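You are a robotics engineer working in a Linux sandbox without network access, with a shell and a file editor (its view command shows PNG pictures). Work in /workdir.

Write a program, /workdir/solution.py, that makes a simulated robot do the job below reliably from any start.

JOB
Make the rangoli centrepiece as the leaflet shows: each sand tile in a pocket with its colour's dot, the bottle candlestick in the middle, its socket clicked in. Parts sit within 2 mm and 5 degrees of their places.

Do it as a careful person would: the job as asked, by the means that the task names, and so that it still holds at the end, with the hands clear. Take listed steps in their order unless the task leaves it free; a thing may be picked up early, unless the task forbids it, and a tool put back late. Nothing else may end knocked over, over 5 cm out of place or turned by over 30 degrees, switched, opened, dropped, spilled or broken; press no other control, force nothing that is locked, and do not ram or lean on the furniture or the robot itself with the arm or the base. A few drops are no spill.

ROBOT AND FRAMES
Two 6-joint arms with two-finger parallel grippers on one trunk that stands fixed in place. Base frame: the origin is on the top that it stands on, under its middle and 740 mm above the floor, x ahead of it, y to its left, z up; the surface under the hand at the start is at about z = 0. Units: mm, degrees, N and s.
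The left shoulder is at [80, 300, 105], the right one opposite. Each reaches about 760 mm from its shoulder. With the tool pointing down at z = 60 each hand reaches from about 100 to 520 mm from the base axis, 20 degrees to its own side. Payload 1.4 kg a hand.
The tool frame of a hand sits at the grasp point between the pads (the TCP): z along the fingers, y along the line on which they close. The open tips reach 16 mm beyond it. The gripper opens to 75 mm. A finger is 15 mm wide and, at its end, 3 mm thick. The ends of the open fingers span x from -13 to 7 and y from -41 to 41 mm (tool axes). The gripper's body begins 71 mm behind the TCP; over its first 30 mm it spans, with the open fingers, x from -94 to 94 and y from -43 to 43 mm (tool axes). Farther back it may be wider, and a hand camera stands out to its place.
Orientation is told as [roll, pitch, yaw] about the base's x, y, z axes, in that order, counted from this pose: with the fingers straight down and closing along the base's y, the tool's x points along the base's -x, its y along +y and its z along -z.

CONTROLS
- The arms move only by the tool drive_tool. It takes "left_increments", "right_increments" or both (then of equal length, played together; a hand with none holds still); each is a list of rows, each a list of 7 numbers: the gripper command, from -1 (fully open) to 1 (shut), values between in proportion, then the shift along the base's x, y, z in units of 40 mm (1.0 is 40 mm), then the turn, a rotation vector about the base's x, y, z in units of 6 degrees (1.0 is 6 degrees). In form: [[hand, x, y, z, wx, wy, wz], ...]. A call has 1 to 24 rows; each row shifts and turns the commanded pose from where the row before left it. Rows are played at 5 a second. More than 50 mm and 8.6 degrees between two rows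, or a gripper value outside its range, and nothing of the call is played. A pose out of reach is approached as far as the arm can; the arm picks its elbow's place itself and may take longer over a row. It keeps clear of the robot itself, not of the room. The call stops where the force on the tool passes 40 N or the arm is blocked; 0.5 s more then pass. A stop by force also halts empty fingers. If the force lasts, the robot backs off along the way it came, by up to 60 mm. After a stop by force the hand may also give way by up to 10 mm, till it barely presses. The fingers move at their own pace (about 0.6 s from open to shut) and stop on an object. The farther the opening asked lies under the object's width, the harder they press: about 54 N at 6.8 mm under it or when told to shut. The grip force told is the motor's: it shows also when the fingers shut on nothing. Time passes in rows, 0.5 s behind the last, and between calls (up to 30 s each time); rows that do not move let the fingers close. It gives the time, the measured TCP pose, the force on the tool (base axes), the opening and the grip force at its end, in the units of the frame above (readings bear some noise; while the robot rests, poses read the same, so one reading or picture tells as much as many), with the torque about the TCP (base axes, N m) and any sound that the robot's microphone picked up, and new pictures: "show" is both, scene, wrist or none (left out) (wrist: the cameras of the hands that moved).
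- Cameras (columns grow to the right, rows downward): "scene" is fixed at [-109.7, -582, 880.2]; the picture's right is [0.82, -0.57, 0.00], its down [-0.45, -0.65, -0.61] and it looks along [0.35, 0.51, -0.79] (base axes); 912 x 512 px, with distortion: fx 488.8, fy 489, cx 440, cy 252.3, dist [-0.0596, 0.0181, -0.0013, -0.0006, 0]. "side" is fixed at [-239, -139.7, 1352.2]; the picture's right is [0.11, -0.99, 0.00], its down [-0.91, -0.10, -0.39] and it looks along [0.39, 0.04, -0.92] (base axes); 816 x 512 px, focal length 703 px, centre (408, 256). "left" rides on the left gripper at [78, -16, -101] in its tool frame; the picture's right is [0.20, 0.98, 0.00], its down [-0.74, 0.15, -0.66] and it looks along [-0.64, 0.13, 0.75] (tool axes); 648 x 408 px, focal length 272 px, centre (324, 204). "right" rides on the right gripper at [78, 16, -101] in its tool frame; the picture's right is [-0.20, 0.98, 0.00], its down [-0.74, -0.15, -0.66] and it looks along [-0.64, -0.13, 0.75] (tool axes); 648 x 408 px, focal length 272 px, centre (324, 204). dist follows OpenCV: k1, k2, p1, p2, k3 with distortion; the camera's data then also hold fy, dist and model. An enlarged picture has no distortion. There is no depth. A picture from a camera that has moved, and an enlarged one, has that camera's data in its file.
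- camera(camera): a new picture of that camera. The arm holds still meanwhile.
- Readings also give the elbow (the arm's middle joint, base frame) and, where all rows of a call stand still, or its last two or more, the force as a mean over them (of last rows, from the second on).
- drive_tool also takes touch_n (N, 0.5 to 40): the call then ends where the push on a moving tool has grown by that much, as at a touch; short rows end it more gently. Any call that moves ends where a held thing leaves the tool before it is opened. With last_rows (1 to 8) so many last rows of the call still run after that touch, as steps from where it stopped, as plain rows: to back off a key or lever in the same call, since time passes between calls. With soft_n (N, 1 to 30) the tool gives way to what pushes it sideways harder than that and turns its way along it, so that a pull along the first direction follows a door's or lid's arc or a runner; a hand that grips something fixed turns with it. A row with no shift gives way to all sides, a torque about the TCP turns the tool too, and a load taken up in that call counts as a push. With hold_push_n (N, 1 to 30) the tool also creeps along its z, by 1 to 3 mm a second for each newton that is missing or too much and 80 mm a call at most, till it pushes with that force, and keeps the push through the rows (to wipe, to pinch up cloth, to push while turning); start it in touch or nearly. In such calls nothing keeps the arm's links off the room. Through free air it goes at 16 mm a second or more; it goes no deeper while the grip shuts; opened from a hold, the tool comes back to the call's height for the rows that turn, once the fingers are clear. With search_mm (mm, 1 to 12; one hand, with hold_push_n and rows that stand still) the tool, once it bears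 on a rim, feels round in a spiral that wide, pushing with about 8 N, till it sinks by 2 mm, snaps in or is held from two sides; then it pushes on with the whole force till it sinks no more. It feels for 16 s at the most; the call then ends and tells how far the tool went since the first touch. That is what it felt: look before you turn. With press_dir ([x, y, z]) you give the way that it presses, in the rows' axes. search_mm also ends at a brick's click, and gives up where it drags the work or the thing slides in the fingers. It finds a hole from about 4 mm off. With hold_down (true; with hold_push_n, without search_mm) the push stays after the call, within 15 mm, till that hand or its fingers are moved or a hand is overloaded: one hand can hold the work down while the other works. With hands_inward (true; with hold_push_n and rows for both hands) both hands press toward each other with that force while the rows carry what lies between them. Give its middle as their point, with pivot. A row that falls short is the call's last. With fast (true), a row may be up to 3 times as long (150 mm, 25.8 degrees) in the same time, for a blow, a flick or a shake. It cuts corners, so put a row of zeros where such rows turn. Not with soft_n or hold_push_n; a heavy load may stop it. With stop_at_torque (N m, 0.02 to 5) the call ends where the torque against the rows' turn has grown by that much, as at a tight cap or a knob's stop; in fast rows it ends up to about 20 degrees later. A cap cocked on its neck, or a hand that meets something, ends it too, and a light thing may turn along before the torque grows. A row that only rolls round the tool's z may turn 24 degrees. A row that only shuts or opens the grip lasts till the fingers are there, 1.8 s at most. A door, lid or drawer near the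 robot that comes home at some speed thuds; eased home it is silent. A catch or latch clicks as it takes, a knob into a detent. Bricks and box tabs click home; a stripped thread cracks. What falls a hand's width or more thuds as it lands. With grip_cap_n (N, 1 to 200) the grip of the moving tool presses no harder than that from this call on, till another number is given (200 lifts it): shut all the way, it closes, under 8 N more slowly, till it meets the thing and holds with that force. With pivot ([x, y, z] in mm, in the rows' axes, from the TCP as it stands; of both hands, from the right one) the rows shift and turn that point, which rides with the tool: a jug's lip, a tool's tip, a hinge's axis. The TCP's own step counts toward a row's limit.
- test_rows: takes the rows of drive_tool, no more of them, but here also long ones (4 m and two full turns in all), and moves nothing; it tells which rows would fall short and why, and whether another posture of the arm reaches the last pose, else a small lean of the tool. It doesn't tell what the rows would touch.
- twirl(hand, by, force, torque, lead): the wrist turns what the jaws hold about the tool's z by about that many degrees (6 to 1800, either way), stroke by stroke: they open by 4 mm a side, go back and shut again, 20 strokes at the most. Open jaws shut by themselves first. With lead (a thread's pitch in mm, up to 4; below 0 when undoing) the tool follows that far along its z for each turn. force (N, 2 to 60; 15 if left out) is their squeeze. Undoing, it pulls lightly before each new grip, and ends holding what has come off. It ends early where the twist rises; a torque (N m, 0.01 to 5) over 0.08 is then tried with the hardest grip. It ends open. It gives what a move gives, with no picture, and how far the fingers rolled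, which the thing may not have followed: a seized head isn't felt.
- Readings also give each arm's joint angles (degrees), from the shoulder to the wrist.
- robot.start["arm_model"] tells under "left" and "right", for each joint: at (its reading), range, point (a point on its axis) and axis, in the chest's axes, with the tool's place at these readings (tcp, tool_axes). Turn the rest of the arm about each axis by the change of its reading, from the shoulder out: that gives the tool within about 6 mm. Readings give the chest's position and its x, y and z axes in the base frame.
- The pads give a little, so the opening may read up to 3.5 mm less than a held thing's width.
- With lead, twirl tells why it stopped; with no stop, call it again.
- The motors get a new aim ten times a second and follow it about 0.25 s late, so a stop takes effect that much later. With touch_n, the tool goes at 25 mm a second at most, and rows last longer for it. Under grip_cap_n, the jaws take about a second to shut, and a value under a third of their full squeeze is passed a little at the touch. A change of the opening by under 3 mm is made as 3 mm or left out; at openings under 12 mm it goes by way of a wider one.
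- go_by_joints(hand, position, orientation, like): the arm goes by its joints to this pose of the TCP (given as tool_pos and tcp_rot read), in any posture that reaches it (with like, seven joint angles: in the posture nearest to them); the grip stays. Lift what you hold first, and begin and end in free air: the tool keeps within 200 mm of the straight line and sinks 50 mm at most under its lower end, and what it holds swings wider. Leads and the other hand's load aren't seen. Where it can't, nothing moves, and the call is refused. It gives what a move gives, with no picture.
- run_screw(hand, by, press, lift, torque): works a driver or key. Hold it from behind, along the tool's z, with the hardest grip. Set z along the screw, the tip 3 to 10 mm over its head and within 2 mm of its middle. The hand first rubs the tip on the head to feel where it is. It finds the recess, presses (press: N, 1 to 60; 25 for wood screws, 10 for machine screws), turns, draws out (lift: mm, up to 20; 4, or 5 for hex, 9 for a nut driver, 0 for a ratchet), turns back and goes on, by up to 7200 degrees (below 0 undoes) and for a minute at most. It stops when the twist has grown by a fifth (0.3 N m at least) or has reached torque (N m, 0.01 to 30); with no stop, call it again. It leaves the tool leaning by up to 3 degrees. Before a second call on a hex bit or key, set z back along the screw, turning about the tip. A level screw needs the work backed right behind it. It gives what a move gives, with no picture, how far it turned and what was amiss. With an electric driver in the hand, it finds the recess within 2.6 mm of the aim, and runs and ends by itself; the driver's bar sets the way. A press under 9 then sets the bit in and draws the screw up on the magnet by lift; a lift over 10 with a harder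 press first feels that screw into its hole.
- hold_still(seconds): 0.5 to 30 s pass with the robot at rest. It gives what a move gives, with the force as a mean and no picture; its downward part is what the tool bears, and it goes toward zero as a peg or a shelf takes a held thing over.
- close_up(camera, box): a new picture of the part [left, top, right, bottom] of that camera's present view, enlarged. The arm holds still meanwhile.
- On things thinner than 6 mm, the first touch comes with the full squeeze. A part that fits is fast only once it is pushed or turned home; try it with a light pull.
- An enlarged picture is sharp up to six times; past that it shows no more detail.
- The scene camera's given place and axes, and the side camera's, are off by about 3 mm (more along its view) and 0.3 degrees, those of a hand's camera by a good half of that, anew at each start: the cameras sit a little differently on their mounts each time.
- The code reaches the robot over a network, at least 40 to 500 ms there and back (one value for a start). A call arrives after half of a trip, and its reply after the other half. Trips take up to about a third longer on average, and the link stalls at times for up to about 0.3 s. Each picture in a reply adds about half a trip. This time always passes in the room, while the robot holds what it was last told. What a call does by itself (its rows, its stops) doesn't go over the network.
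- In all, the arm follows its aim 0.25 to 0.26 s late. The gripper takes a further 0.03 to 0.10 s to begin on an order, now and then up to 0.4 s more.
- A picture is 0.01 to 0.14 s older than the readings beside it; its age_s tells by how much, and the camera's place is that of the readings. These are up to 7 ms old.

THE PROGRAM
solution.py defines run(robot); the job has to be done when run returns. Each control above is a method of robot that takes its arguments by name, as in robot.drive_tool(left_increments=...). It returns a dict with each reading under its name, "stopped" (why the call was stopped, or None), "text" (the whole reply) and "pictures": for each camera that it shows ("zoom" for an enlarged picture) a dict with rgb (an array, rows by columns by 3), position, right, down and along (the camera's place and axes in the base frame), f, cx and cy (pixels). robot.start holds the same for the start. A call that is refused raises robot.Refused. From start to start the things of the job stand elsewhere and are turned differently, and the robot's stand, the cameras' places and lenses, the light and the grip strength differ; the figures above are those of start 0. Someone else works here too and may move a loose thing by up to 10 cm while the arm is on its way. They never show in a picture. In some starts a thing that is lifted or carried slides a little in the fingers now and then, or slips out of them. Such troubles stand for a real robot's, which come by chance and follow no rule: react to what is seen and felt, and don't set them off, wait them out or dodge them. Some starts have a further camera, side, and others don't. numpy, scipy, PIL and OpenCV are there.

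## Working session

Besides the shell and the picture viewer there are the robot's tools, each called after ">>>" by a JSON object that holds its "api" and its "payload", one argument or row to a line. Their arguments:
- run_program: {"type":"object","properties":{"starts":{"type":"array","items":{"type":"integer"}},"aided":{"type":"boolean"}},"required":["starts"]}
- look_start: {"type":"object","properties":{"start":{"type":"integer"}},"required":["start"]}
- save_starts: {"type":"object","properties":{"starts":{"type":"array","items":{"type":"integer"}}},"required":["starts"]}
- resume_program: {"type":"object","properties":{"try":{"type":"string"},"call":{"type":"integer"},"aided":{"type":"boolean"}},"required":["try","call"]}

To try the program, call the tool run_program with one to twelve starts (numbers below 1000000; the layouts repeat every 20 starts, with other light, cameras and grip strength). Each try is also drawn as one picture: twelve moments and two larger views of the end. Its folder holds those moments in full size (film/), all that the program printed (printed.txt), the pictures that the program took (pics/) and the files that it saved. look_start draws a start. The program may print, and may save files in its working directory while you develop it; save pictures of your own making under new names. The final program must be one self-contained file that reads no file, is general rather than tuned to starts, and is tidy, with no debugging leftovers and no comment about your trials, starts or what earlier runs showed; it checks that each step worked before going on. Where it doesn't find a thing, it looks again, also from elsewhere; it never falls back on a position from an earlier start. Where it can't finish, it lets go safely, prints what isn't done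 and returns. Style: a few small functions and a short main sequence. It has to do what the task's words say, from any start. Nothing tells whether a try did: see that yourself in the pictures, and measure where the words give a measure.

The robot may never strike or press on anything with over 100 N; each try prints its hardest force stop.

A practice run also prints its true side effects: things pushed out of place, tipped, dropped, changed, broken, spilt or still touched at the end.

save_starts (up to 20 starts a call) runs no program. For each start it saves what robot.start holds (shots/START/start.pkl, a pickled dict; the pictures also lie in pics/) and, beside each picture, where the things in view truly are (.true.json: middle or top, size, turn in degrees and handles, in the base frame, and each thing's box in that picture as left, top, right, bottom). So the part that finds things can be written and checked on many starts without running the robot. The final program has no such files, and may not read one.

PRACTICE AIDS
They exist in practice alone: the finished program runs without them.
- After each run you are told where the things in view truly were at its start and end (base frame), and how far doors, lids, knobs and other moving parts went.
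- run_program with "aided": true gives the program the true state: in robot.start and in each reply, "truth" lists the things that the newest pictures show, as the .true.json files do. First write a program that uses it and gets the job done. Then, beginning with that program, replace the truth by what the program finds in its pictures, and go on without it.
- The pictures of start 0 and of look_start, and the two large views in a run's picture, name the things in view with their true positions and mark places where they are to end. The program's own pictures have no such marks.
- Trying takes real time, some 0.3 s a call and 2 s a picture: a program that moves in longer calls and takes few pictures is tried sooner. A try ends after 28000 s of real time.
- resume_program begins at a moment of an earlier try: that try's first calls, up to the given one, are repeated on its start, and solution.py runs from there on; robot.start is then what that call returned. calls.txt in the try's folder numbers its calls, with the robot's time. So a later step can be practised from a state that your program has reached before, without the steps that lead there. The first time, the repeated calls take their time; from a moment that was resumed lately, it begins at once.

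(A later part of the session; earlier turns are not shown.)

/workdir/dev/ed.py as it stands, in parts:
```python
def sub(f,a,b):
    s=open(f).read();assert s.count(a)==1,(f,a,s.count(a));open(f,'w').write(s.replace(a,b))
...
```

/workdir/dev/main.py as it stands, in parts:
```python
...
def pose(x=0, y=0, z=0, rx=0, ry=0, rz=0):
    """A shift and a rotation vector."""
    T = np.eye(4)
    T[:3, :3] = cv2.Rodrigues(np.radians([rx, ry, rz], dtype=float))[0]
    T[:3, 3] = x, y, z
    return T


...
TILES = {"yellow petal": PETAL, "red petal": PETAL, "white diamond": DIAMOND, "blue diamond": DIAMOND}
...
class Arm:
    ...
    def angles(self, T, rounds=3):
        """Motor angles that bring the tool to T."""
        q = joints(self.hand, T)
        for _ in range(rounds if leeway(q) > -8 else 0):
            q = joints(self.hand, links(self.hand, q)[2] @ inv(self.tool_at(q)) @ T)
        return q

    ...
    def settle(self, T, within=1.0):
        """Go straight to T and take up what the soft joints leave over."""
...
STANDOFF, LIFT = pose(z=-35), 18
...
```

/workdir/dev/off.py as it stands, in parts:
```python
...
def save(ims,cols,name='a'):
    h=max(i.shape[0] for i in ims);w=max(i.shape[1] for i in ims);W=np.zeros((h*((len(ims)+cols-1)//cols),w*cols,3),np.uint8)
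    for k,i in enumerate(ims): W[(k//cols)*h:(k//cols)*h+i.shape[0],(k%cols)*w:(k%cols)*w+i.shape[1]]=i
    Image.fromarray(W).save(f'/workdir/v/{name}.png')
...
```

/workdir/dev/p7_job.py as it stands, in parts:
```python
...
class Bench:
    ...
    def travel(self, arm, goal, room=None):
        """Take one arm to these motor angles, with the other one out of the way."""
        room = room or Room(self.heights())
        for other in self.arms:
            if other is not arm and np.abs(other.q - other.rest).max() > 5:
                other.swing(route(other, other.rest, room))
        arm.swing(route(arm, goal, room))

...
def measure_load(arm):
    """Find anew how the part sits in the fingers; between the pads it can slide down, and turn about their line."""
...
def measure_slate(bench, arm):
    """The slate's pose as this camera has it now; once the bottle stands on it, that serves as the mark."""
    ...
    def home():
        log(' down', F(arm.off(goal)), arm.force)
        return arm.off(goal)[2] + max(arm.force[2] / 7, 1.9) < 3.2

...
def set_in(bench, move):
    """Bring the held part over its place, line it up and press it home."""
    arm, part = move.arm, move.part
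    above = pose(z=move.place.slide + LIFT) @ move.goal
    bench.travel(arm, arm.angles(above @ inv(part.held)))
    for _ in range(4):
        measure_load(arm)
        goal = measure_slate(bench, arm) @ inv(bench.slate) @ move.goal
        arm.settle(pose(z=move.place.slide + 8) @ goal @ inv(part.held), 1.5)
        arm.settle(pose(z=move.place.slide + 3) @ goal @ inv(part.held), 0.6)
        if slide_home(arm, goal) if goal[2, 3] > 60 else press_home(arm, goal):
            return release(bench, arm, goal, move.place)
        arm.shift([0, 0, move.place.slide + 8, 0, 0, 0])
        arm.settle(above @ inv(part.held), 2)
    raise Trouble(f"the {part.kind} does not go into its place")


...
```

```bash
cd /workdir; cat dev/p1_geom.py dev/p3_parts.py
```

```text
"""Build the rangoli centrepiece: tiles into their pockets, then the bottle candlestick.

The slate's printed dots calibrate both arms and their hand cameras. Every part is found by colour,
measured by its edges before the grasp and again in the fingers, and checked once it is let go.
Units are mm, degrees and N; poses are 4 x 4 matrices.
"""
from collections import Counter
from contextlib import suppress
from functools import cache, cached_property
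from itertools import product
from types import SimpleNamespace

import cv2
import numpy as np
from numpy.linalg import inv, norm
from scipy.optimize import least_squares
from scipy.spatial import ConvexHull, cKDTree

cv2.setNumThreads(1)
RNG = np.random.default_rng(1)


class Trouble(Exception):
    """A step did not work."""


# ---------------------------------------------------------------- poses

def sin(angle):
    return np.sin(np.radians(angle))


def cos(angle):
    return np.cos(np.radians(angle))


def bearing(x, y):
    return np.degrees(np.arctan2(y, x))


def pose(x=0, y=0, z=0, rx=0, ry=0, rz=0):
    """A shift and a rotation vector."""
    T = np.eye(4)
    T[:3, :3] = cv2.Rodrigues(np.radians([rx, ry, rz], dtype=float))[0]
    T[:3, 3] = x, y, z
    return T


def between(A, B):
    """The shift and the rotation vector from A to B, in the axes that both are given in."""
    R = B[:3, :3] @ A[:3, :3].T
    axis = np.array([R[2, 1] - R[1, 2], R[0, 2] - R[2, 0], R[1, 0] - R[0, 1]]) / 2
    return np.r_[B[:3, 3] - A[:3, 3], axis * bearing((np.trace(R) - 1) / 2, norm(axis)) / (norm(axis) + 1e-12)]


def moved(T, step):
    """T shifted and turned about its own origin; undoes between()."""
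    out = pose(0, 0, 0, *step[3:]) @ T
    out[:3, 3] = T[:3, 3] + step[:3]
    return out


def apply(T, points):
    return np.asarray(points, float) @ T[:3, :3].T + T[:3, 3]


def heading(T):
    return bearing(T[0, 0], T[1, 0])


def tilt(T):
    return bearing(T[2, 2], norm(T[:2, 2]))


# ---------------------------------------------------------------- the arms

SIDE = {"left": -1, "right": 1}
UPPER_ARM, FOREARM, FOREARM_BEND, WRIST, WRIST_TO_TCP = 264.05, 252.25, 13.77, 74.0, np.array([44.0, 0, 166.3])
JOINT_LOW, JOINT_HIGH = np.array([-145, -86, 24, -87.5, -86, -117]), np.array([145, 116, 173, 87.5, 86, 117])
FINGERS_DOWN = pose(ry=180)
# Mean and spread of an arm's errors: base place and tilt, joint zeros, sag, camera mount, play of the first joint.
ERROR_MEAN = np.array([0] * 11 + [0.45, 0.9, 1.1, 1.5] + [0] * 6 + [0.11])
ERROR_SPREAD = np.array([5] * 3 + [1] * 2 + [2] * 6 + [0.3, 0.5, 0.4, 0.8] + [2] * 3 + [0.2] * 3 + [0.05])


def arm_base(hand):
    return np.array([60, -300 * SIDE[hand], 105])


def links(hand, q):
    """Poses of the elbow, the wrist and the tool for six joint angles."""
    elbow = pose(*arm_base(hand), rz=q[0]) @ pose(20, ry=q[1]) @ pose(z=UPPER_ARM, ry=q[2] - FOREARM_BEND)
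    wrist = elbow @ pose(z=FOREARM, ry=q[3] + FOREARM_BEND)
    return elbow, wrist, wrist @ pose(z=WRIST, rx=q[4]) @ pose(rz=q[5]) @ pose(*WRIST_TO_TCP)


def joints(hand, T):
    """Joint angles for a tool pose; out of reach they break the elbow's limit."""
    x, y, z = apply(T, -WRIST_TO_TCP) - arm_base(hand)
    swing = bearing(x, y)
    R = pose(rz=-swing) @ T
    pitch = bearing(R[2, 2], R[0, 2]) % 360
    out, up = np.hypot(x, y) - 20 - WRIST * sin(pitch), z - WRIST * cos(pitch)
    fold = (out ** 2 + up ** 2 - UPPER_ARM ** 2 - FOREARM ** 2) / (2 * UPPER_ARM * FOREARM)
    fold = np.degrees(np.arccos(np.clip(fold, -1, 1))) if fold < 0.98 else -30
    shoulder = bearing(up, out) - bearing(UPPER_ARM + FOREARM * cos(fold), FOREARM * sin(fold))
    elbow = fold + FOREARM_BEND
    return np.array([swing, shoulder, elbow, pitch - shoulder - elbow,
                     -np.degrees(np.arcsin(R[1, 2])), bearing(R[1, 1], R[1, 0])])


def leeway(q):
    """Degrees left to the nearest joint limit."""
    return min((q - JOINT_LOW).min(), (JOINT_HIGH - q).min())


def balls(hand, q):
    """Balls (x, y, z, radius) that cover an arm: eight up to the elbow, five on the forearm, three on the hand."""
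    base, (elbow, wrist, tool) = pose(*arm_base(hand), rz=q[0]), links(hand, q)
    middles = [apply(base, [(0, 0, -60), (0, 0, 0)]), np.linspace(apply(base, [20, 0, 0]), elbow[:3, 3], 7)[:-1],
               np.linspace(elbow[:3, 3], wrist[:3, 3], 5), apply(wrist, [-80, 0, WRIST]),
               apply(tool, [(-37, 0, -51), (78, 17 * SIDE[hand], -120)])]
    return np.c_[np.vstack(middles), [52] * 2 + [36] * 6 + [58] * 5 + [48, 76, 30]]


def gap(some, others):
    return (norm(some[:, None, :3] - others[:, :3], axis=2) - some[:, 3:] - others[:, 3]).min()


def true_tool(hand, errors, q, play=0):
    """Where the tool really is when the motors read q."""
    elbow = UPPER_ARM * sin(q[1])
    forearm = FOREARM * sin(q[1] + q[2] - FOREARM_BEND)
    grip = (WRIST + 56 * cos(q[4])) * sin(q[1:4].sum()) + 9 * cos(q[5]) * cos(q[1:4].sum())
    load = np.array([(3.5 * elbow + 2.2 * forearm + grip) / 1000, (2.2 * forearm + grip) / 1000, grip / 200,
                     0.28 * sin(q[4]) * cos(q[1:4].sum())])
    T = links(hand, q + errors[5:11] + np.r_[errors[21] * play, errors[11:15] * load, 0])[2]
    return pose(*arm_base(hand)) @ pose(*errors[:5]) @ pose(*-arm_base(hand)) @ T



# ---------------------------------------------------------------- shapes

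class Shape:
    """An outline swept along a profile of (scale, height, colour from there on), from the foot up the outside."""

    def __init__(self, outline, profile):
        colours = np.array([step[2] for step in profile[:-1]])
        self.outline, self.bits = np.array(outline, float), np.array([bits_of(names) for names in colours])
        scale, z = np.array([step[:2] for step in profile], float).T
        V = self.corners = np.array([np.insert(self.outline * s, 2, h, axis=1) for s, h in zip(scale, z)])
        W = self.next = np.roll(V, -1, axis=1)
        self.normals = np.cross(W[1:] - V[:-1], V[1:] - W[:-1])
        self.triangles = np.concatenate([np.stack(t, 2).reshape(-1, 3, 3) for t in (
            (V[:-1], W[:-1], W[1:]), (V[:-1], W[1:], V[1:]))])
        bend, named = np.diff(bearing(np.diff(scale), np.diff(z))), colours != ""
        self.drawn = (cos(bend) < 0.8) | (colours[1:] != colours[:-1]) & named[1:] & named[:-1]
        self.height, self.skin = z.max(), np.vstack([V, (V + W) / 2])[:, ::1 + len(outline) // 12].reshape(-1, 3)

    def facing(self, T, eye):
        return ((apply(inv(T), eye) - self.corners[:-1]) * self.normals).sum(2) > 0

    def patch(self, T, eye, colours):
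        """Corners of the faces of these colours that face the eye."""
        faces = self.facing(T, eye) & (self.bits & bits_of(colours) > 0)[:, None]
        return apply(T, np.vstack([V[rings][faces] for V in (self.corners, self.next) for rings in np.s_[:-1, 1:]]))

    def edges(self, T, eye):
        """Points along the creases and outlines that face the eye, their directions, and the colours to each side."""
        V, W, front = apply(T, self.corners), apply(T, self.next), self.facing(T, eye)
        around = (front[1:] != front[:-1]) | (front[1:] & self.drawn[:, None])
        upward = front != np.roll(front, 1, axis=1)
        a, b = np.vstack([V[1:-1][around], V[:-1][upward]]), np.vstack([W[1:-1][around], V[1:][upward]])
        counts = np.round(norm(b - a, axis=1) / 1.5).astype(int)
        share = np.concatenate([(np.arange(n) + 0.5) / max(n, 1) for n in counts])
        a, along = np.repeat(a, counts, 0), np.repeat(b - a, counts, 0)
        bits = self.bits[:, None] * front
        sides = np.vstack([np.dstack([bits[:-1], bits[1:]])[around], np.dstack([bits, np.roll(bits, 1, 1)])[upward]])
        return a + share[:, None] * along, along / norm(along, axis=1, keepdims=True), np.repeat(sides, counts, 0)


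def prism(outline, height):
    return Shape(outline, [(0, 0, ""), (1, 0, ""), (1, height, ""), (0, height, "")])


CIRCLE = [(cos(a), sin(a)) for a in range(0, 360, 10)]
PETAL = [(-27.7, 0), (-8, -12), (6, -15), (17, -11.3), (27.9, 0), (17, 11.3), (6, 15), (-8, 12)]
DIAMOND = [(-19.8, 0), (0, -12), (19.8, 0), (0, 12)]
TILES = {"yellow petal": PETAL, "red petal": PETAL, "white diamond": DIAMOND, "blue diamond": DIAMOND}
TILE_FACES = {kind: kind.split()[0].replace("white", "white shade") for kind in TILES}
PROFILES = {
    "bottle": [(0, 0, ""), (23, 0, ""), (26.3, 4, "glass"), (26.9, 12, "blue"), (26.9, 30, "band"), (26.9, 36, "red"),
               (26.9, 58, "band"), (26.9, 64, "yellow brass"), (26.9, 86, "brass orange"), (24, 99, "brass orange"),
               (19.7, 105.5, ""), (14.3, 110.5, ""), (12.8, 115, "glass"), (13.2, 122, "blue"), (13, 136, "glass"),
               (12.1, 137.5, ""), (13.5, 144, ""), (12.6, 150, ""), (9.5, 150, ""), (9.5, 125, "")],
    "ring": [(16.6, 0, ""), (21, 0, ""), (23.2, 1.5, "orange"), (23.2, 10.3, "wood"), (21.4, 12.1, "orange"),
             (16.9, 12.1, "wood"), (15.5, 10.7, ""), (15.5, 0.8, ""), (16.6, 0, ""), (21, 0, "")],
    "socket": [(0, 0, ""), (7.5, 0, ""), (8.7, 3, ""), (8.7, 12, ""), (17, 12, "brass"), (17, 16, "brass"),
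               (13, 16, "brass"), (13, 36.8, "brass"), (11.7, 38, "brass"), (10.4, 36.8, ""), (10.4, 18, ""),
               (0, 18, "")],
    "dish": [(15, 0, ""), (25.5, 0, ""), (28, 2, ""), (28, 11, "white"), (26.3, 11, "white"), (26.3, 3, "white"),
             (13.4, 3, ""), (13.4, 1, ""), (15, 0, ""), (25.5, 0, "")],
    "candle": [(0, 0, ""), (8.8, 0, ""), (10, 1.7, ""), (10, 12, "cream white wood"), (10, 74.6, "cream white"),
               (0, 74.6, "")]}
SHAPES = {kind: Shape(TILES[kind], [(0, 0, ""), (0.9, 0, "foot"), (1, 1.5, "wood"), (1, 9, face), (1, 18, face),
                                    (0, 18, "")]) for kind, face in TILE_FACES.items()}
SHAPES.update({kind: Shape(CIRCLE, profile) for kind, profile in PROFILES.items()})
UPPER_ARM_SHAPE = prism(np.array(CIRCLE[::6]) * 50, UPPER_ARM + 50)


def corners_of(kind, T):
    return apply(T, SHAPES[kind].skin)


def hand_blocks(hand, width):
    """The hand as blocks, each between two rectangles (x from, x to, y from, y to, z) in the tool's axes."""
    levels = [(-5, 3, 16), (-18, 7, 0), (-48, 19, -32), (-88, 32, -50)]
    fingers = [[(x, 7, side * width / 2, side * (width / 2 + thick), z) for x, thick, z in pair]
               for side in (-1, 1) for pair in zip(levels, levels[1:])]
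    half, y = max(48, width / 2 + 32), 16 * SIDE[hand]
    boxes = [(-94, 7, -half, half, -57, -85), (-94, -15, -30, 30, -85, -170), (62, 94, y - 22, y + 22, -86, -135)]
    return fingers + [[(*box[:4], z) for z in box[4:]] for box in boxes]


def block_points(block, across, along):
    return np.array([(x, y, z) for x0, x1, y0, y1, z in np.linspace(*block, 2 + (block[0][4] - block[1][4]) // along)
                     for x in np.linspace(x0, x1, 2 + int((x1 - x0) / across))
                     for y in np.linspace(y0, y1, 2 + int(abs(y1 - y0) / across))])


@cache
def hand_points(hand, width):
    return np.vstack([block_points(block, 14, 4 if k < 6 else 14) for k, block in enumerate(hand_blocks(hand, width))])


@cache
def grasp_points(hand, opening, width):
    """Points of the open hand, and of its fingertips once they have closed."""
    closed = hand_points(hand, width)
    return np.vstack([hand_points(hand, opening), closed[closed[:, 2] > 4]])


@cache
def finger_triangles(hand, width):
    blocks = [block_points(block, 999, 999) for block in hand_blocks(hand, width)[:7]]
    return np.concatenate([corners[ConvexHull(corners).simplices] for corners in blocks])


def triangles_of(solids):
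    """Each solid is a shape and its pose."""
    return np.concatenate([apply(T, shape.triangles) for shape, T in solids])


def hidden(points, eye, triangles):
    """Which points the triangles hide from the eye."""
    triangles = (triangles - eye)[np.abs(np.linalg.det(triangles - eye)) > 1]
    a, b, c = ((points - eye).astype(np.float32) @ m.T for m in inv(triangles).astype(np.float32).transpose(2, 0, 1))
    return ((a > 0) & (b > 0) & (c > 0) & (a + b + c > 1 + 1 / norm(points - eye, axis=1, keepdims=True))).any(1)


def in_sight(view, points, solids):
    """Which points are in the picture, and hidden neither by the solids nor by the camera's own hand and upper arm."""
    elbow, _, tool = links(view.arm.hand, view.q)
    upper_arm = view.tool @ inv(tool) @ elbow @ pose(ry=FOREARM_BEND - view.q[2]) @ pose(z=-UPPER_ARM - 50)
    screens = [apply(view.tool, finger_triangles(view.arm.hand, round(view.width - 0.5))),
               triangles_of([(UPPER_ARM_SHAPE, upper_arm), *solids])]
    clear = view.contains(view.pixels(points), 4)
    if clear.any():
        clear[clear] = ~hidden(points[clear], view.T[:3, 3], np.vstack(screens))
    return clear


# ---------------------------------------------------------------- measuring a part by its edges

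def edge_clues(view, shape, T, reach, others):
    """For each visible edge point: how a step of the pose moves it, and where (mm) and how clearly edges cross it."""
    points, along, sides = shape.edges(T, view.T[:3, 3])
    keep = in_sight(view, points, [(shape, T), *others])
    if keep.sum() < 3:
        return np.zeros((0, 6)), np.zeros((0, 4)), np.zeros((0, 4)), np.zeros((0, 1))
    points, along, sides = points[keep], along[keep], sides[keep].T[..., None]
    pixels, scale = view.pixels(points), view.scale(points)[:, None]
    along = view.pixels(points + along) - pixels
    across = along[:, ::-1] * [1, -1] / (norm(along, axis=1, keepdims=True) + 1e-9)
    own = apply(inv(T), points)
    slopes = np.transpose([((view.pixels(apply(moved(T, step), own)) - pixels) * across).sum(1)
                           for step in np.eye(6) / 10]) * 10 / scale
    grain = max(0.12, 0.6 / scale.mean())
    offsets = np.arange(-reach - 4 * grain, reach + 4 * grain, grain)
    image = cv2.medianBlur(view.rgb, int(1.4 * scale.mean()) | 1).astype(np.float32)
    image = cv2.GaussianBlur(image, (0, 0), grain * scale.mean())
    strip = sum(sample(image, (pixels + k * along)[:, None] + (across * scale)[:, None] * offsets[:, None])
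                for k in np.linspace(-1.2, 1.2, 7)) / 7
    contrast = norm(strip[:, 2:] - strip[:, :-2], axis=2) / np.sqrt(strip[:, 1:-1].mean(2) + 20)
    left, mid, right = contrast[:, :-2], contrast[:, 1:-1], contrast[:, 2:]
    places = offsets[2:-2] + grain * np.clip((right - left) / (4 * mid - 2 * left - 2 * right + 1e-9), -0.5, 0.5)
    strength = np.where((mid >= left) & (mid > right), np.minimum(mid, 4) ** 2, 0)
    strength *= mid / (cv2.dilate(mid, np.ones((1, 7))) + 1e-9)
    colours = colour_bits(strip * view.arm.gain, 0.12)
    fitting = ((sides == 0) | (sides & [colours[:, :-4], colours[:, 4:]] > 0)).all(0) & (strength > 0)
    strength *= np.where(fitting | ~fitting.any(1, keepdims=True), 1, 0.05)
    best = np.argsort(-strength + np.abs(places) / 10, axis=1)[:, :4]
    return slopes, np.take_along_axis(places, best, 1), np.take_along_axis(strength, best, 1), grain + 0 * scale


def fit_edges(views, shape, T, spread, reach=3, others=()):
    """The pose that fits the edges best, mostly within spread of T, and the share of its edges that were found."""
    start, stiffness = T, 1 / np.square(spread)
    for reach, tries in ((reach, 60), (1.5, 12), (1.2, 1)):
        slopes, places, strength, grain = map(np.concatenate, zip(
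            *[edge_clues(view, shape, T, reach, others) for view in views]))
        if len(slopes) < 12:
            return start, 0
        steps = np.random.default_rng(0).normal(size=(tries, 6)) * np.minimum(spread, reach / 2) * np.linspace(
            0, 2, tries)[:, None]
        for blur in np.geomspace(reach / 4, 0.12, 10):
            variance, strain = blur ** 2 + grain ** 2, 4 + (steps - between(T, start)) ** 2 @ stiffness
            weight = strength * np.exp(-0.5 * (places - (steps @ slopes.T)[..., None]) ** 2 / variance)
            support, pull = weight.sum(2), stiffness * 10 / strain[:, None] * len(slopes) / 20
            weight /= (support[..., None] + 1) * variance
            H = slopes.T * weight.sum(2)[:, None] @ slopes + pull[:, None] * np.eye(6)
            g = (weight * places).sum(2) @ slopes + pull * between(T, start)
            steps = np.linalg.solve(H, g[..., None])[..., 0]
        best = np.argmax(20 * np.log1p(support).mean(1) - 5 * np.log(strain))
        T = moved(T, steps[best])
    return T, (support[best] > 0.7).mean()
```

```bash
cd /workdir; cat dev/resume.py; cat runs/029_start2010/printed.txt | head -40; python -c "
from PIL import Image
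ims=[Image.open(f'runs/029_start2010/pics/{n}_zoom.png').convert('RGB') for n in (437,440,443,446,449,450)]
w,h=ims[0].size
print(w,h)
W=Image.new('RGB',(1800,2*378))
for k,i in enumerate(ims): W.paste(i.resize((600,378)),((k%3)*600,(k//3)*378))
W.save('v/a.png')"
```

```text
from main import *
import main,pickle
def go(robot):
    def pics():
        robot.camera(camera='left');robot.close_up(camera='left',box=[230,60,450,198])
    pics()
    for k in range(4):
        r=robot.drive_tool(left_increments=[[1,0,0,-3/40,0,0,0],[1,0,0,0,0,0,0],[1,0,0,0,0,0,0]]);print(r['left_tool_pos'],r['left_force']);pics()
    robot.close_up(camera='scene',box=[330,130,600,282])
[306.5, -39.5, 54.4] [-1.1, 0.7, 2.6]
[306.5, -40.9, 53.9] [1.1, 0.5, 7.1]
[306.4, -41.1, 53.2] [-0.9, 2.1, 11.8]
[306.0, -41.8, 52.3] [-1.3, 5.3, 16.2]
648 408
```

View /workdir/v/a.png

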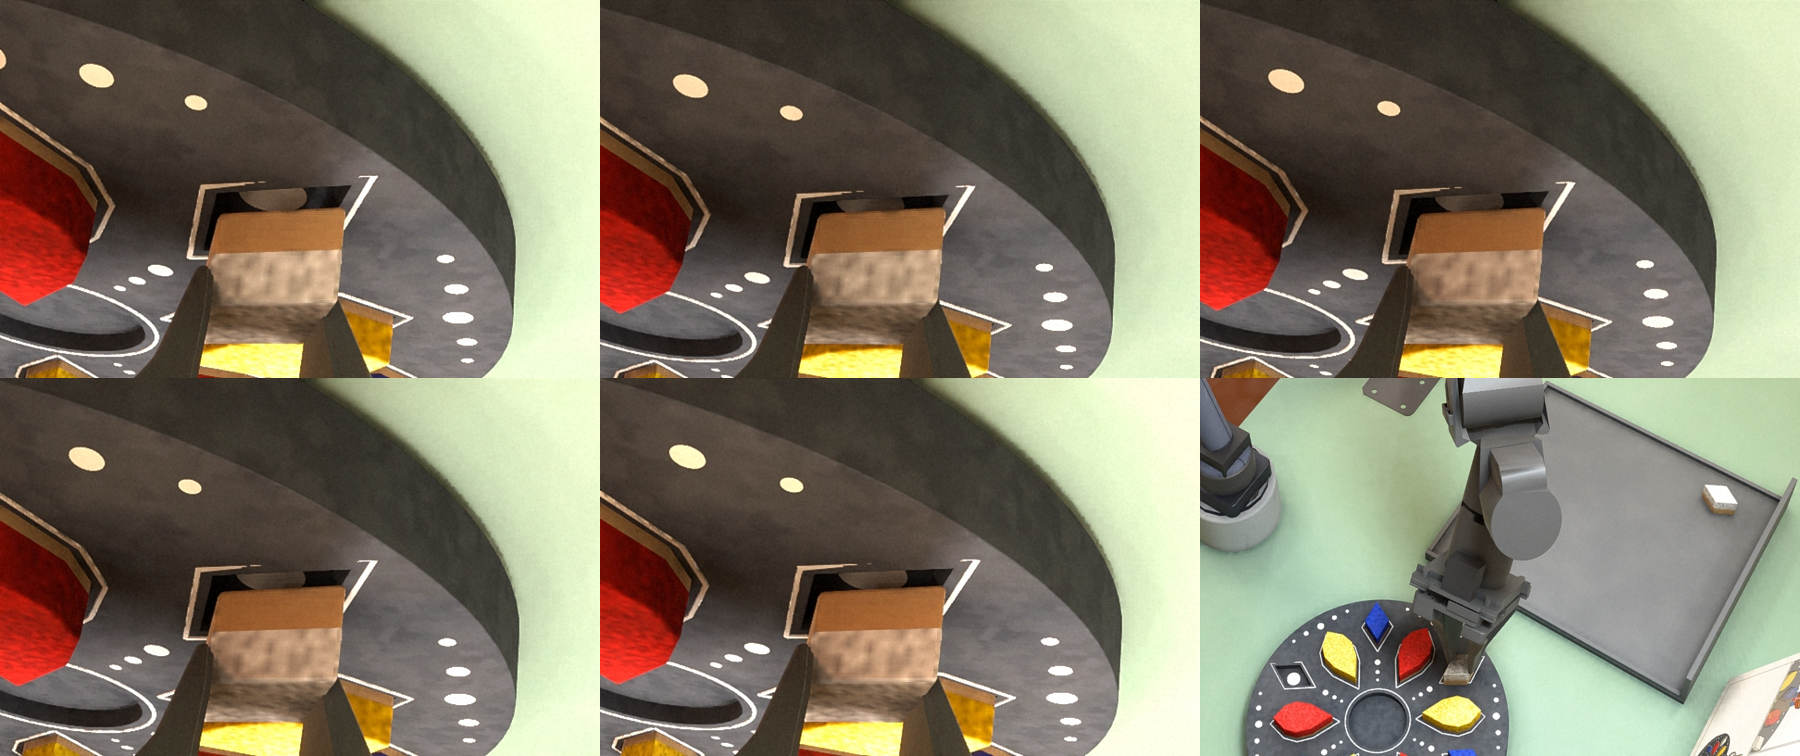

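```bash
cd /workdir/dev; cat misses.py; python misses.py 027 2>&1 | tail -50; cat wrapper.py
```

```text
"""first-attempt misses by grasp pitch"""
import os,re,sys,numpy as np,collections
from off import GRASPS,tilt,form_of
T=collections.defaultdict(lambda:[0,0,0])
for run in sorted(os.listdir('../runs')):
    f=f'../runs/{run}/notes.txt'
    if not os.path.exists(f) or not run.startswith(tuple(sys.argv[1:])): continue
    cur=None
    for line in list(open(f))+['[0] MOVE x left -> aside']:
        m=re.match(r'\[(\d+)\] MOVE (.*?) (left|right) .*-> (\w+)',line)
        if m or 'TROUBLE' in line:
            if cur and cur['n']:
                key=(form_of(cur['kind']),(-28,-20,-10,0,10,20,28,35,45)[cur['i']%9]);T[key][0]+=1;T[key][1]+=cur['n']>1;T[key][2]+='not go' in line
                if cur['n']>1: print(run,cur['line'][:140],'tries',cur['n'],cur['sh'])
            cur=None
        if m and m[4]=='home':
            cur=dict(kind=m[2],i=int(re.search(r'\] [\d.]+ (\d+) \[',line)[1]),n=0,line=line.strip(),sh=[])
        if cur and ' over ' in line: cur['n']+=1
        if cur and ' held ' in line: cur['sh'].append(float(line.split()[-1]))
for k in sorted(T): print(k,T[k])
027_start2000 [95] MOVE yellow petal left [437, 105, 6] -> home [308, -91, 14] 5.2 4 [-28, 38, 74, 57, -3, -15] [-56, 47, 55, 70, -9, -57] tries 2 [0.81, 0.78]
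027_start2000 [205] MOVE red petal left [436, 222, 6] -> home [277, -154, 14] 5.5 5 [-13, 20, 102, 38, -8, -18] [-65, 47, 56, 55, -3, -6] tries 2 [0.88, 0.9]
027_start2001 [114] MOVE red petal left [357, 269, 6] -> home [282, -54, 14] 4.7 3 [-3, 20, 103, 59, -1, -11] [-50, 30, 86, 66, -1, -107] tries 2 [0.9, 0.87]
027_start2001 [264] MOVE blue diamond left [357, 211, 6] -> home [249, -18, 14] 4.4 12 [-9, 18, 106, 58, -1, -50] [-59, 34, 80, 68, -1, 4] tries 2 [0.91, 0.91]
027_start2001 [554] MOVE candle right [302, -476, 6] -> home [243, -113, 170] 3.7 6 [-36, -8, 127, 33, -3, -3] [47, -13, 92, 72, 0, 7] tries 2 [0.89, 0.91, 0.94]
027_start2002 [180] MOVE yellow petal left [451, 153, 6] -> home [443, -57, 14] 6.0 6 [-22, 20, 104, 29, -5, -16] [-46, 47, 58, 53, -17, -42] tries 4 [0.8, 0.77, 0.8, 0.8]
027_start2005 [219] MOVE red petal left [455, 305, 6] -> home [406, -47, 14] 7.0 5 [2, 26, 93, 50, 16, 55] [-46, 46, 57, 61, -15, -47] tries 2 [0.8, 0.82]
027_start2007 [262] MOVE blue diamond left [353, 128, 6] -> home [249, -175, 14] 5.3 23 [-32, 9, 116, 34, -2, -9] [-70, 48, 55, 56, -1, -9] tries 2 [0.83, 0.84]
027_start2007 [367] MOVE bottle right [533, -496, 0] -> home [333, -220, 14] 3.5 6 [-23, 42, 46, 68, 5, 5] [15, -13, 111, 57, 1, -2] tries 2 [0.66, 0.76, 0.78]
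027_start2009 [169] MOVE yellow petal left [427, 111, 6] -> home [337, -162, 14] 6.0 6 [-34, 28, 91, 49, -25, -68] [-61, 47, 58, 44, 0, -4] tries 2 [0.81, 0.81]
027_start2010 [294] MOVE blue diamond left [344, 230, 6] -> home [219, -36, 14] 4.2 21 [-17, 17, 106, 54, 0, 7] [-69, 33, 80, 64, 1, 20] tries 2 [0.97, 0.99]
027_start2010 [374] MOVE white diamond left [472, 229, 6] -> home [314, -25, 14] 8.1 16 [-12, 13, 116, 13, 2, 5] [-49, 15, 111, 22, 20, 32] tries 4 [0.74, 0.65, 0.66, 0.67]
027_start30 [462] MOVE white diamond left [473, 229, 6] -> home [273, -149, 14] 10.0 16 [-12, 13, 115, 13, 1, 3] [-72, 35, 79, 37, -25, -41] tries 4 [0.7, 0.64, 0.64, 0.64]
('bottle', 10) [4, 0, 0]
('bottle', 20) [7, 0, 0]
('bottle', 28) [1, 1, 0]
('candle', 28) [9, 1, 0]
('candle', 35) [3, 0, 0]
('diamond', -20) [2, 0, 0]
('diamond', -10) [3, 0, 0]
('diamond', 0) [34, 2, 0]
('diamond', 10) [15, 0, 0]
('diamond', 20) [11, 1, 0]
('diamond', 28) [6, 0, 0]
('diamond', 35) [3, 2, 2]
('dish', 20) [8, 0, 0]
('dish', 28) [4, 0, 0]
('petal', -10) [2, 0, 0]
('petal', 0) [36, 1, 0]
('petal', 10) [11, 1, 0]
('petal', 20) [12, 2, 0]
('petal', 28) [8, 2, 0]
('petal', 35) [3, 0, 0]
('ring', -28) [3, 0, 0]
('ring', 10) [4, 0, 0]
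('ring', 20) [5, 0, 0]
('socket', 20) [10, 0, 0]
('socket', 28) [2, 0, 0]
import os,sys,traceback,time,json,pickle
os.environ['OMP_NUM_THREADS']=os.environ['OPENBLAS_NUM_THREADS']='1'
sys.path.insert(0,'/workdir/dev')
import main
from kin import Rec
def run(robot):
    fresh=robot.start['time_s']<.1
    main.REC[0]=robot=Rec(robot)
    try:
        if fresh: main.run(robot)
        else:
            import resume;resume.go(robot)
    except Exception:
        main.log(traceback.format_exc());print('CRASH',traceback.format_exc()[-200:])
    main.log('cpu',time.process_time())
```

```bash
cd /workdir/dev; cat ed.py; python - <<'E'
from ed import sub
sub('p7_job.py','''    """Bring the held part over its place, line it up and press it home."""
    arm, part = move.arm, move.part
    above = pose(z=move.place.slide + LIFT) @ move.goal
    bench.travel(arm, arm.angles(above @ inv(part.held)))
    for _ in range(4):
        measure_load(arm)
        goal = measure_slate(bench, arm) @ inv(bench.slate) @ move.goal
        arm.settle(pose(z=move.place.slide + 8) @ goal @ inv(part.held), 1.5)
        arm.settle(pose(z=move.place.slide + 3) @ goal @ inv(part.held), 0.6)
''','''    """Bring the held part over its place, line it up and press it home.

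    A tile that keeps missing is aimed a little short or long, as the camera is least sure along its line of sight.
    """
    arm, part = move.arm, move.part
    above = pose(z=move.place.slide + LIFT) @ move.goal
    bench.travel(arm, arm.angles(above @ inv(part.held)))
    for nudge in (0, 0, -1.5, 1.5):
        measure_load(arm)
        goal = measure_slate(bench, arm) @ inv(bench.slate) @ move.goal
        sight = (goal - arm.tool @ arm.mount)[:2, 3]
        aim = pose(*nudge * (part.kind in TILES) * sight / norm(sight)) @ goal @ inv(part.held)
        arm.settle(pose(z=move.place.slide + 8) @ aim, 1.5)
        arm.settle(pose(z=move.place.slide + 3) @ aim, 0.6)
''')
E
python -c "import off"; cp wrapper.py ../solution.py
```

```text
def sub(f,a,b):
    s=open(f).read();assert s.count(a)==1,(f,a,s.count(a));open(f,'w').write(s.replace(a,b))
def cut(f,a,b,new):
    """replace from a up to (not including) b"""
    s=open(f).read();i=s.index(a);j=s.index(b,i+1) if b else len(s);open(f,'w').write(s[:i]+new+s[j:])
```

>>> {"api": "run_program", "payload": {
  "starts": [2010,30,2002,2050]
}}

```text
start 2010: the program ran to its end; ended at 1269 s after 738 calls; force stops 0; side effects: none; picture: runs/030_start2010/film.png
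truly, at the start (base frame, mm): rangoli slate middle [266.0, -120.0, 10.0], turned 4.0 degrees; red petal tile middle [263.0, 264.0, 15.0], turned -45.0 degrees; yellow petal tile middle [321.0, 169.0, 15.0], turned 19.0 degrees; red petal tile middle [454.0, -6.0, 9.0], turned 34.0 degrees; yellow petal tile middle [257.0, 103.0, 15.0], turned 176.0 degrees; red petal tile middle [349.0, 277.0, 15.0], turned 9.0 degrees; yellow petal tile middle [418.0, 97.0, 15.0], turned 135.0 degrees; blue diamond tile middle [317.0, 93.0, 15.0], turned 102.0 degrees; white diamond tile middle [478.0, 212.0, 15.0], turned 132.0 degrees; blue diamond tile middle [441.0, 161.0, 15.0], turned 6.0 degrees; white diamond tile middle [190.0, 248.0, 9.0], turned 93.0 degrees; blue diamond tile middle [349.0, 219.0, 15.0], turned 6.0 degrees; white diamond tile middle [441.0, 277.0, 15.0], turned -4.0 degrees; striped stubby bottle middle [369.0, -364.0, 81.0], turned -99.0 degrees; orange neck ring middle [222.0, -322.0, 12.0], turned -93.0 degrees; drip dish middle [306.0, -472.0, 12.0], turned 90.0 degrees
truly, at the end (base frame, mm): rangoli slate middle [266.0, -120.0, 10.0], turned 4.0 degrees; red petal tile middle [329.0, -150.0, 23.0], turned -26.0 degrees; yellow petal tile middle [271.0, -190.0, 23.0], turned -86.0 degrees; red petal tile middle [262.0, -49.0, 23.0], turned 94.0 degrees; yellow petal tile middle [204.0, -89.0, 23.0], turned 154.0 degrees; red petal tile middle [209.0, -158.0, 23.0], turned -146.0 degrees; yellow petal tile middle [325.0, -81.0, 23.0], turned 34.0 degrees; blue diamond tile middle [225.0, -205.0, 23.0], turned 64.0 degrees; white diamond tile middle [172.0, -126.0, 23.0], turned -176.0 degrees; blue diamond tile middle [362.0, -113.0,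 23.0], turned 4.0 degrees; white diamond tile middle [320.0, -198.0, 23.0], turned -56.0 degrees; blue diamond tile middle [214.0, -41.0, 23.0], turned -56.0 degrees; white diamond tile middle [308.0, -34.0, 23.0], turned -116.0 degrees; striped stubby bottle middle [267.0, -120.0, 89.0], turned -48.0 degrees; orange neck ring middle [268.0, -120.0, 128.0], turned -133.0 degrees; drip dish middle [267.0, -120.0, 174.0], turned 156.0 degrees
Trouble: the white diamond is not where it was
Trouble: the white diamond does not go into its place

start 30: the program ran to its end; ended at 1065 s after 656 calls; force stops 0; side effects: none; picture: runs/030_start30/film.png
truly, at the start (base frame, mm): rangoli slate middle [266.0, -120.0, 10.0], turned 4.0 degrees; red petal tile middle [263.0, 264.0, 15.0], turned -45.0 degrees; yellow petal tile middle [321.0, 169.0, 15.0], turned 19.0 degrees; red petal tile middle [454.0, -6.0, 9.0], turned 34.0 degrees; yellow petal tile middle [257.0, 103.0, 15.0], turned 176.0 degrees; red petal tile middle [349.0, 277.0, 15.0], turned 9.0 degrees; yellow petal tile middle [418.0, 97.0, 15.0], turned 135.0 degrees; blue diamond tile middle [317.0, 93.0, 15.0], turned 102.0 degrees; white diamond tile middle [478.0, 212.0, 15.0], turned 132.0 degrees; blue diamond tile middle [441.0, 161.0, 15.0], turned 6.0 degrees; white diamond tile middle [190.0, 248.0, 9.0], turned 93.0 degrees; blue diamond tile middle [349.0, 219.0, 15.0], turned 6.0 degrees; white diamond tile middle [441.0, 277.0, 15.0], turned -4.0 degrees; striped stubby bottle middle [369.0, -364.0, 81.0], turned -99.0 degrees; orange neck ring middle [222.0, -322.0, 12.0], turned -93.0 degrees; drip dish middle [306.0, -472.0, 12.0], turned 90.0 degrees
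truly, at the end (base frame, mm): rangoli slate middle [266.0, -120.0, 10.0], turned 4.0 degrees; red petal tile middle [330.0, -150.0, 23.0], turned -26.0 degrees; yellow petal tile middle [272.0, -189.0, 23.0], turned -86.0 degrees; red petal tile middle [262.0, -49.0, 23.0], turned 94.0 degrees; yellow petal tile middle [204.0, -89.0, 23.0], turned 154.0 degrees; red petal tile middle [209.0, -158.0, 23.0], turned -146.0 degrees; yellow petal tile middle [325.0, -80.0, 23.0], turned 34.0 degrees; blue diamond tile middle [225.0, -205.0, 23.0], turned 64.0 degrees; white diamond tile middle [319.0, -198.0, 23.0], turned 124.0 degrees; blue diamond tile middle [362.0, -113.0, 23.0], turned 4.0 degrees; white diamond tile middle [172.0, -126.0, 23.0], turned 4.0 degrees; blue diamond tile middle [214.0, -40.0, 23.0], turned -56.0 degrees; white diamond tile middle [308.0, -34.0, 23.0], turned -116.0 degrees; striped stubby bottle middle [266.0, -119.0, 89.0], turned -49.0 degrees; orange neck ring middle [267.0, -120.0, 128.0], turned -133.0 degrees; drip dish middle [267.0, -119.0, 174.0], turned 157.0 degrees
Trouble: the white diamond does not go into its place

start 2002: the program ran to its end; ended at 1038 s after 608 calls; force stops 0; side effects: none; picture: runs/030_start2002/film.png
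truly, at the start (base frame, mm): rangoli slate middle [369.0, -57.0, 10.0], turned 85.0 degrees; red petal tile middle [264.0, 263.0, 15.0], turned -8.0 degrees; yellow petal tile middle [356.0, 204.0, 15.0], turned 172.0 degrees; red petal tile middle [448.0, 261.0, 15.0], turned 9.0 degrees; yellow petal tile middle [264.0, 147.0, 15.0], turned 176.0 degrees; red petal tile middle [357.0, 320.0, 15.0], turned 9.0 degrees; yellow petal tile middle [448.0, 145.0, 15.0], turned -8.0 degrees; blue diamond tile middle [194.0, 65.0, 9.0], turned 86.0 degrees; white diamond tile middle [265.0, 321.0, 15.0], turned 6.0 degrees; blue diamond tile middle [448.0, 203.0, 15.0], turned 6.0 degrees; white diamond tile middle [201.0, 177.0, 9.0], turned 119.0 degrees; blue diamond tile middle [356.0, 262.0, 15.0], turned 6.0 degrees; white diamond tile middle [449.0, 319.0, 15.0], turned -4.0 degrees; striped stubby bottle middle [425.0, -288.0, 81.0], turned -90.0 degrees; orange neck ring middle [324.0, -277.0, 12.0], turned -21.0 degrees; drip dish middle [304.0, -401.0, 12.0], turned -90.0 degrees
truly, at the end (base frame, mm): rangoli slate middle [369.0, -57.0, 10.0], turned 85.0 degrees; red petal tile middle [300.0, -51.0, 23.0], turned 175.0 degrees; yellow petal tile middle [329.0, -114.0, 23.0], turned -125.0 degrees; red petal tile middle [398.0, -121.0, 23.0], turned -65.0 degrees; yellow petal tile middle [339.0, 7.0, 23.0], turned 115.0 degrees; red petal tile middle [409.0, 1.0, 23.0], turned 55.0 degrees; yellow petal tile middle [439.0, -63.0, 23.0], turned -5.0 degrees; blue diamond tile middle [283.0, -97.0, 23.0], turned 25.0 degrees; white diamond tile middle [291.0, -2.0, 23.0], turned -35.0 degrees; blue diamond tile middle [447.0, -111.0, 23.0], turned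 -35.0 degrees; white diamond tile middle [360.0, -152.0, 23.0], turned -95.0 degrees; blue diamond tile middle [377.0, 38.0, 23.0], turned -95.0 degrees; white diamond tile middle [455.0, -17.0, 23.0], turned 25.0 degrees; striped stubby bottle middle [369.0, -57.0, 89.0], turned -51.0 degrees; orange neck ring middle [370.0, -57.0, 128.0], turned -26.0 degrees; drip dish middle [370.0, -56.0, 174.0], turned 25.0 degrees

start 2050: the program ran to its end; ended at 1119 s after 659 calls; force stops 0; side effects: none; picture: runs/030_start2050/film.png
truly, at the start (base frame, mm): rangoli slate middle [266.0, -120.0, 10.0], turned 4.0 degrees; red petal tile middle [263.0, 264.0, 15.0], turned -45.0 degrees; yellow petal tile middle [321.0, 169.0, 15.0], turned 19.0 degrees; red petal tile middle [454.0, -6.0, 9.0], turned 34.0 degrees; yellow petal tile middle [257.0, 103.0, 15.0], turned 176.0 degrees; red petal tile middle [349.0, 277.0, 15.0], turned 9.0 degrees; yellow petal tile middle [418.0, 97.0, 15.0], turned 135.0 degrees; blue diamond tile middle [317.0, 93.0, 15.0], turned 102.0 degrees; white diamond tile middle [478.0, 212.0, 15.0], turned 132.0 degrees; blue diamond tile middle [441.0, 161.0, 15.0], turned 6.0 degrees; white diamond tile middle [190.0, 248.0, 9.0], turned 93.0 degrees; blue diamond tile middle [349.0, 219.0, 15.0], turned 6.0 degrees; white diamond tile middle [441.0, 277.0, 15.0], turned -4.0 degrees; striped stubby bottle middle [369.0, -364.0, 81.0], turned -99.0 degrees; orange neck ring middle [222.0, -322.0, 12.0], turned -93.0 degrees; drip dish middle [306.0, -472.0, 12.0], turned 90.0 degrees
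truly, at the end (base frame, mm): rangoli slate middle [266.0, -120.0, 10.0], turned 4.0 degrees; red petal tile middle [329.0, -150.0, 23.0], turned -26.0 degrees; yellow petal tile middle [271.0, -190.0, 23.0], turned -86.0 degrees; red petal tile middle [262.0, -50.0, 23.0], turned 94.0 degrees; yellow petal tile middle [203.0, -89.0, 23.0], turned 154.0 degrees; red petal tile middle [208.0, -158.0, 23.0], turned -146.0 degrees; yellow petal tile middle [325.0, -80.0, 23.0], turned 34.0 degrees; blue diamond tile middle [225.0, -205.0, 23.0], turned 64.0 degrees; white diamond tile middle [320.0, -199.0, 23.0], turned -56.0 degrees; blue diamond tile middle [362.0, -113.0, 23.0], turned 4.0 degrees; white diamond tile middle [171.0, -126.0, 23.0], turned 4.0 degrees; blue diamond tile middle [214.0, -41.0, 23.0], turned -55.0 degrees; white diamond tile middle [308.0, -34.0, 23.0], turned -116.0 degrees; striped stubby bottle middle [267.0, -120.0, 89.0], turned -48.0 degrees; orange neck ring middle [267.0, -120.0, 128.0], turned -132.0 degrees; drip dish middle [267.0, -120.0, 174.0], turned 157.0 degrees
Trouble: something has been moved
Trouble: the white diamond does not go into its place
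```

```bash
cd /workdir/dev; python misses.py 030 | head -20; for r in 030_start2010 030_start30 030_start2050; do grep -B38 "does not go" ../runs/$r/notes.txt | cut -c1-150| grep -v "^\[.*\] *$" | head -34; echo; done
```

```text
030_start2002 [165] MOVE red petal left [449, 269, 6] -> home [404, -114, 14] 5.8 6 [-6, 15, 111, 27, -7, -18] [-49, 47, 58, 47, 9, 9] tries 2 [0.82, 0.82]
030_start2002 [204] MOVE yellow petal left [451, 153, 6] -> home [443, -57, 14] 6.0 6 [-22, 20, 104, 29, -5, -16] [-46, 47, 58, 53, -17, -42] tries 2 [0.78, 0.79]
030_start2002 [248] MOVE red petal left [266, 268, 6] -> home [304, -46, 14] 7.9 1 [-9, 21, 108, 71, 1, -4] [-68, 21, 104, 45, -16, 114] tries 2 [0.93, 0.94]
030_start2002 [345] MOVE white diamond left [451, 327, 6] -> home [459, -10, 14] 5.7 23 [5, 22, 100, 43, 13, 33] [-39, 48, 56, 60, -10, -36] tries 2 [0.77, 0.77]
030_start2010 [164] MOVE red petal left [342, 288, 6] -> home [218, -153, 14] 5.9 5 [-6, -2, 128, 32, -5, -12] [-72, 48, 53, 70, 20, 75] tries 3 [0.96, 0.99, 0.94]
030_start2010 [214] MOVE red petal left [256, 272, 6] -> home [338, -140, 14] 6.1 5 [-9, -21, 142, 40, 12, 37] [-61, 56, 39, 65, -11, -32] tries 2 [0.8, 0.86]
030_start2010 [425] MOVE white diamond left [473, 229, 6] -> home [330, -189, 14] 10.1 16 [-12, 13, 115, 13, 3, 5] [-68, 50, 53, 46, -23, -36] tries 4 [0.64, 0.62, 0.63, 0.64]
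030_start2050 [96] MOVE yellow petal left [256, 110, 6] -> home [209, -84, 14] 4.2 12 [-42, 10, 115, 52, 0, -37] [-67, 40, 69, 68, 1, -40] tries 2 [0.88, 0.91]
030_start2050 [356] MOVE white diamond left [471, 228, 6] -> home [178, -122, 14] 8.8 15 [-12, 18, 107, 24, 2, 6] [-71, 33, 80, 55, 28, 73] tries 4 [0.78, 0.74, 0.68, 0.67]
030_start30 [241] MOVE blue diamond left [345, 230, 6] -> home [218, -35, 14] 4.2 21 [-17, 17, 106, 54, 0, 7] [-69, 33, 80, 64, 1, 19] tries 2 [0.93, 0.98]
030_start30 [339] MOVE white diamond left [473, 229, 6] -> home [330, -188, 14] 9.9 16 [-11, 14, 115, 13, 3, 6] [-68, 50, 54, 46, -23, -36] tries 4 [0.64, 0.64, 0.64, 0.67]
('bottle', 20) [4, 0, 0]
('candle', 28) [1, 0, 0]
('candle', 35) [3, 0, 0]
('diamond', 0) [14, 1, 0]
('diamond', 10) [3, 0, 0]
('diamond', 20) [5, 1, 0]
('diamond', 28) [2, 1, 1]
('diamond', 35) [3, 2, 2]
('dish', 20) [2, 0, 0]
[387]  seat [-0.15, 0.34, -0.4, 0.06, -0.76, -0.14] 0.97 True
[392]  at [-1.72, 0.75, -0.92, -0.03, -0.02, 1.48] 0.24
[392] TROUBLE the white diamond is not where it was 
[428]  at [-2.36, -0.25, 1.07, -0.08, -0.18, -0.08] 0.84
[435]  width 19.3
[439]  held [0.62, 0.29, 0.4, -1.3, -0.13, -1.14] 0.64
[452]  held [0.16, 0.05, -0.21, -0.43, 0.18, -0.09] 0.62
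[462]  held [0.18, -0.03, -0.27, -0.16, 0.17, -0.04] 0.63
[472]  held [0.15, 0.0, -0.24, -0.2, 0.1, -0.0] 0.64
[484] TROUBLE the white diamond does not go into its place 

[315]  seat [-0.39, 0.24, 0.19, 0.59, 0.17, 0.5] 0.94 True
[320]  at [-0.75, 0.6, -0.07, 0.18, -0.13, -1.56] 0.81
[325]  width 19.4
[328]  held [0.16, 0.41, -0.5, 0.27, -0.35, 0.37] 0.74
[339]  seat [0.25, 0.18, -0.55, 0.05, -0.98, 0.72] 0.96 True
[342]  at [-1.63, -0.64, 1.42, -0.03, -0.24, 0.86] 0.84
[350]  width 19.4
[354]  held [0.09, 0.13, -0.11, -1.13, -0.31, -1.1] 0.64
[365]  held [0.11, 0.05, -0.21, -0.39, 0.05, -0.19] 0.64
[381]  held [0.18, 0.01, -0.25, -0.28, 0.13, 0.07] 0.64
[391]  held [0.17, -0.03, -0.25, -0.12, 0.13, -0.05] 0.67
[403] TROUBLE the white diamond does not go into its place 

[326]  seat [-0.37, -0.05, 0.25, 0.43, 0.21, 0.01] 0.95 True
[331]  at [-1.14, 0.62, -1.26, 0.17, -0.1, -0.85] 0.8
[336]  width 19.6
[339]  held [-0.27, -0.01, -0.24, 0.12, 0.03, 0.49] 0.77
[356]  seat [0.19, 0.11, -0.27, -0.35, -0.47, 0.27] 0.85 True
[359]  at [-1.11, -0.99, -0.36, 0.02, -0.15, 0.16] 0.93
[367]  width 19.3
[371]  held [0.46, 0.56, 0.47, -0.09, 0.08, -0.48] 0.78
[385]  held [0.23, -0.02, -0.21, -0.05, 0.17, -0.27] 0.74
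[398]  held [-0.12, 0.06, 0.08, -0.12, -0.17, 0.06] 0.68
[407]  held [0.2, 0.01, -0.15, -0.04, 0.21, -0.31] 0.67
[415] TROUBLE the white diamond does not go into its place 
```

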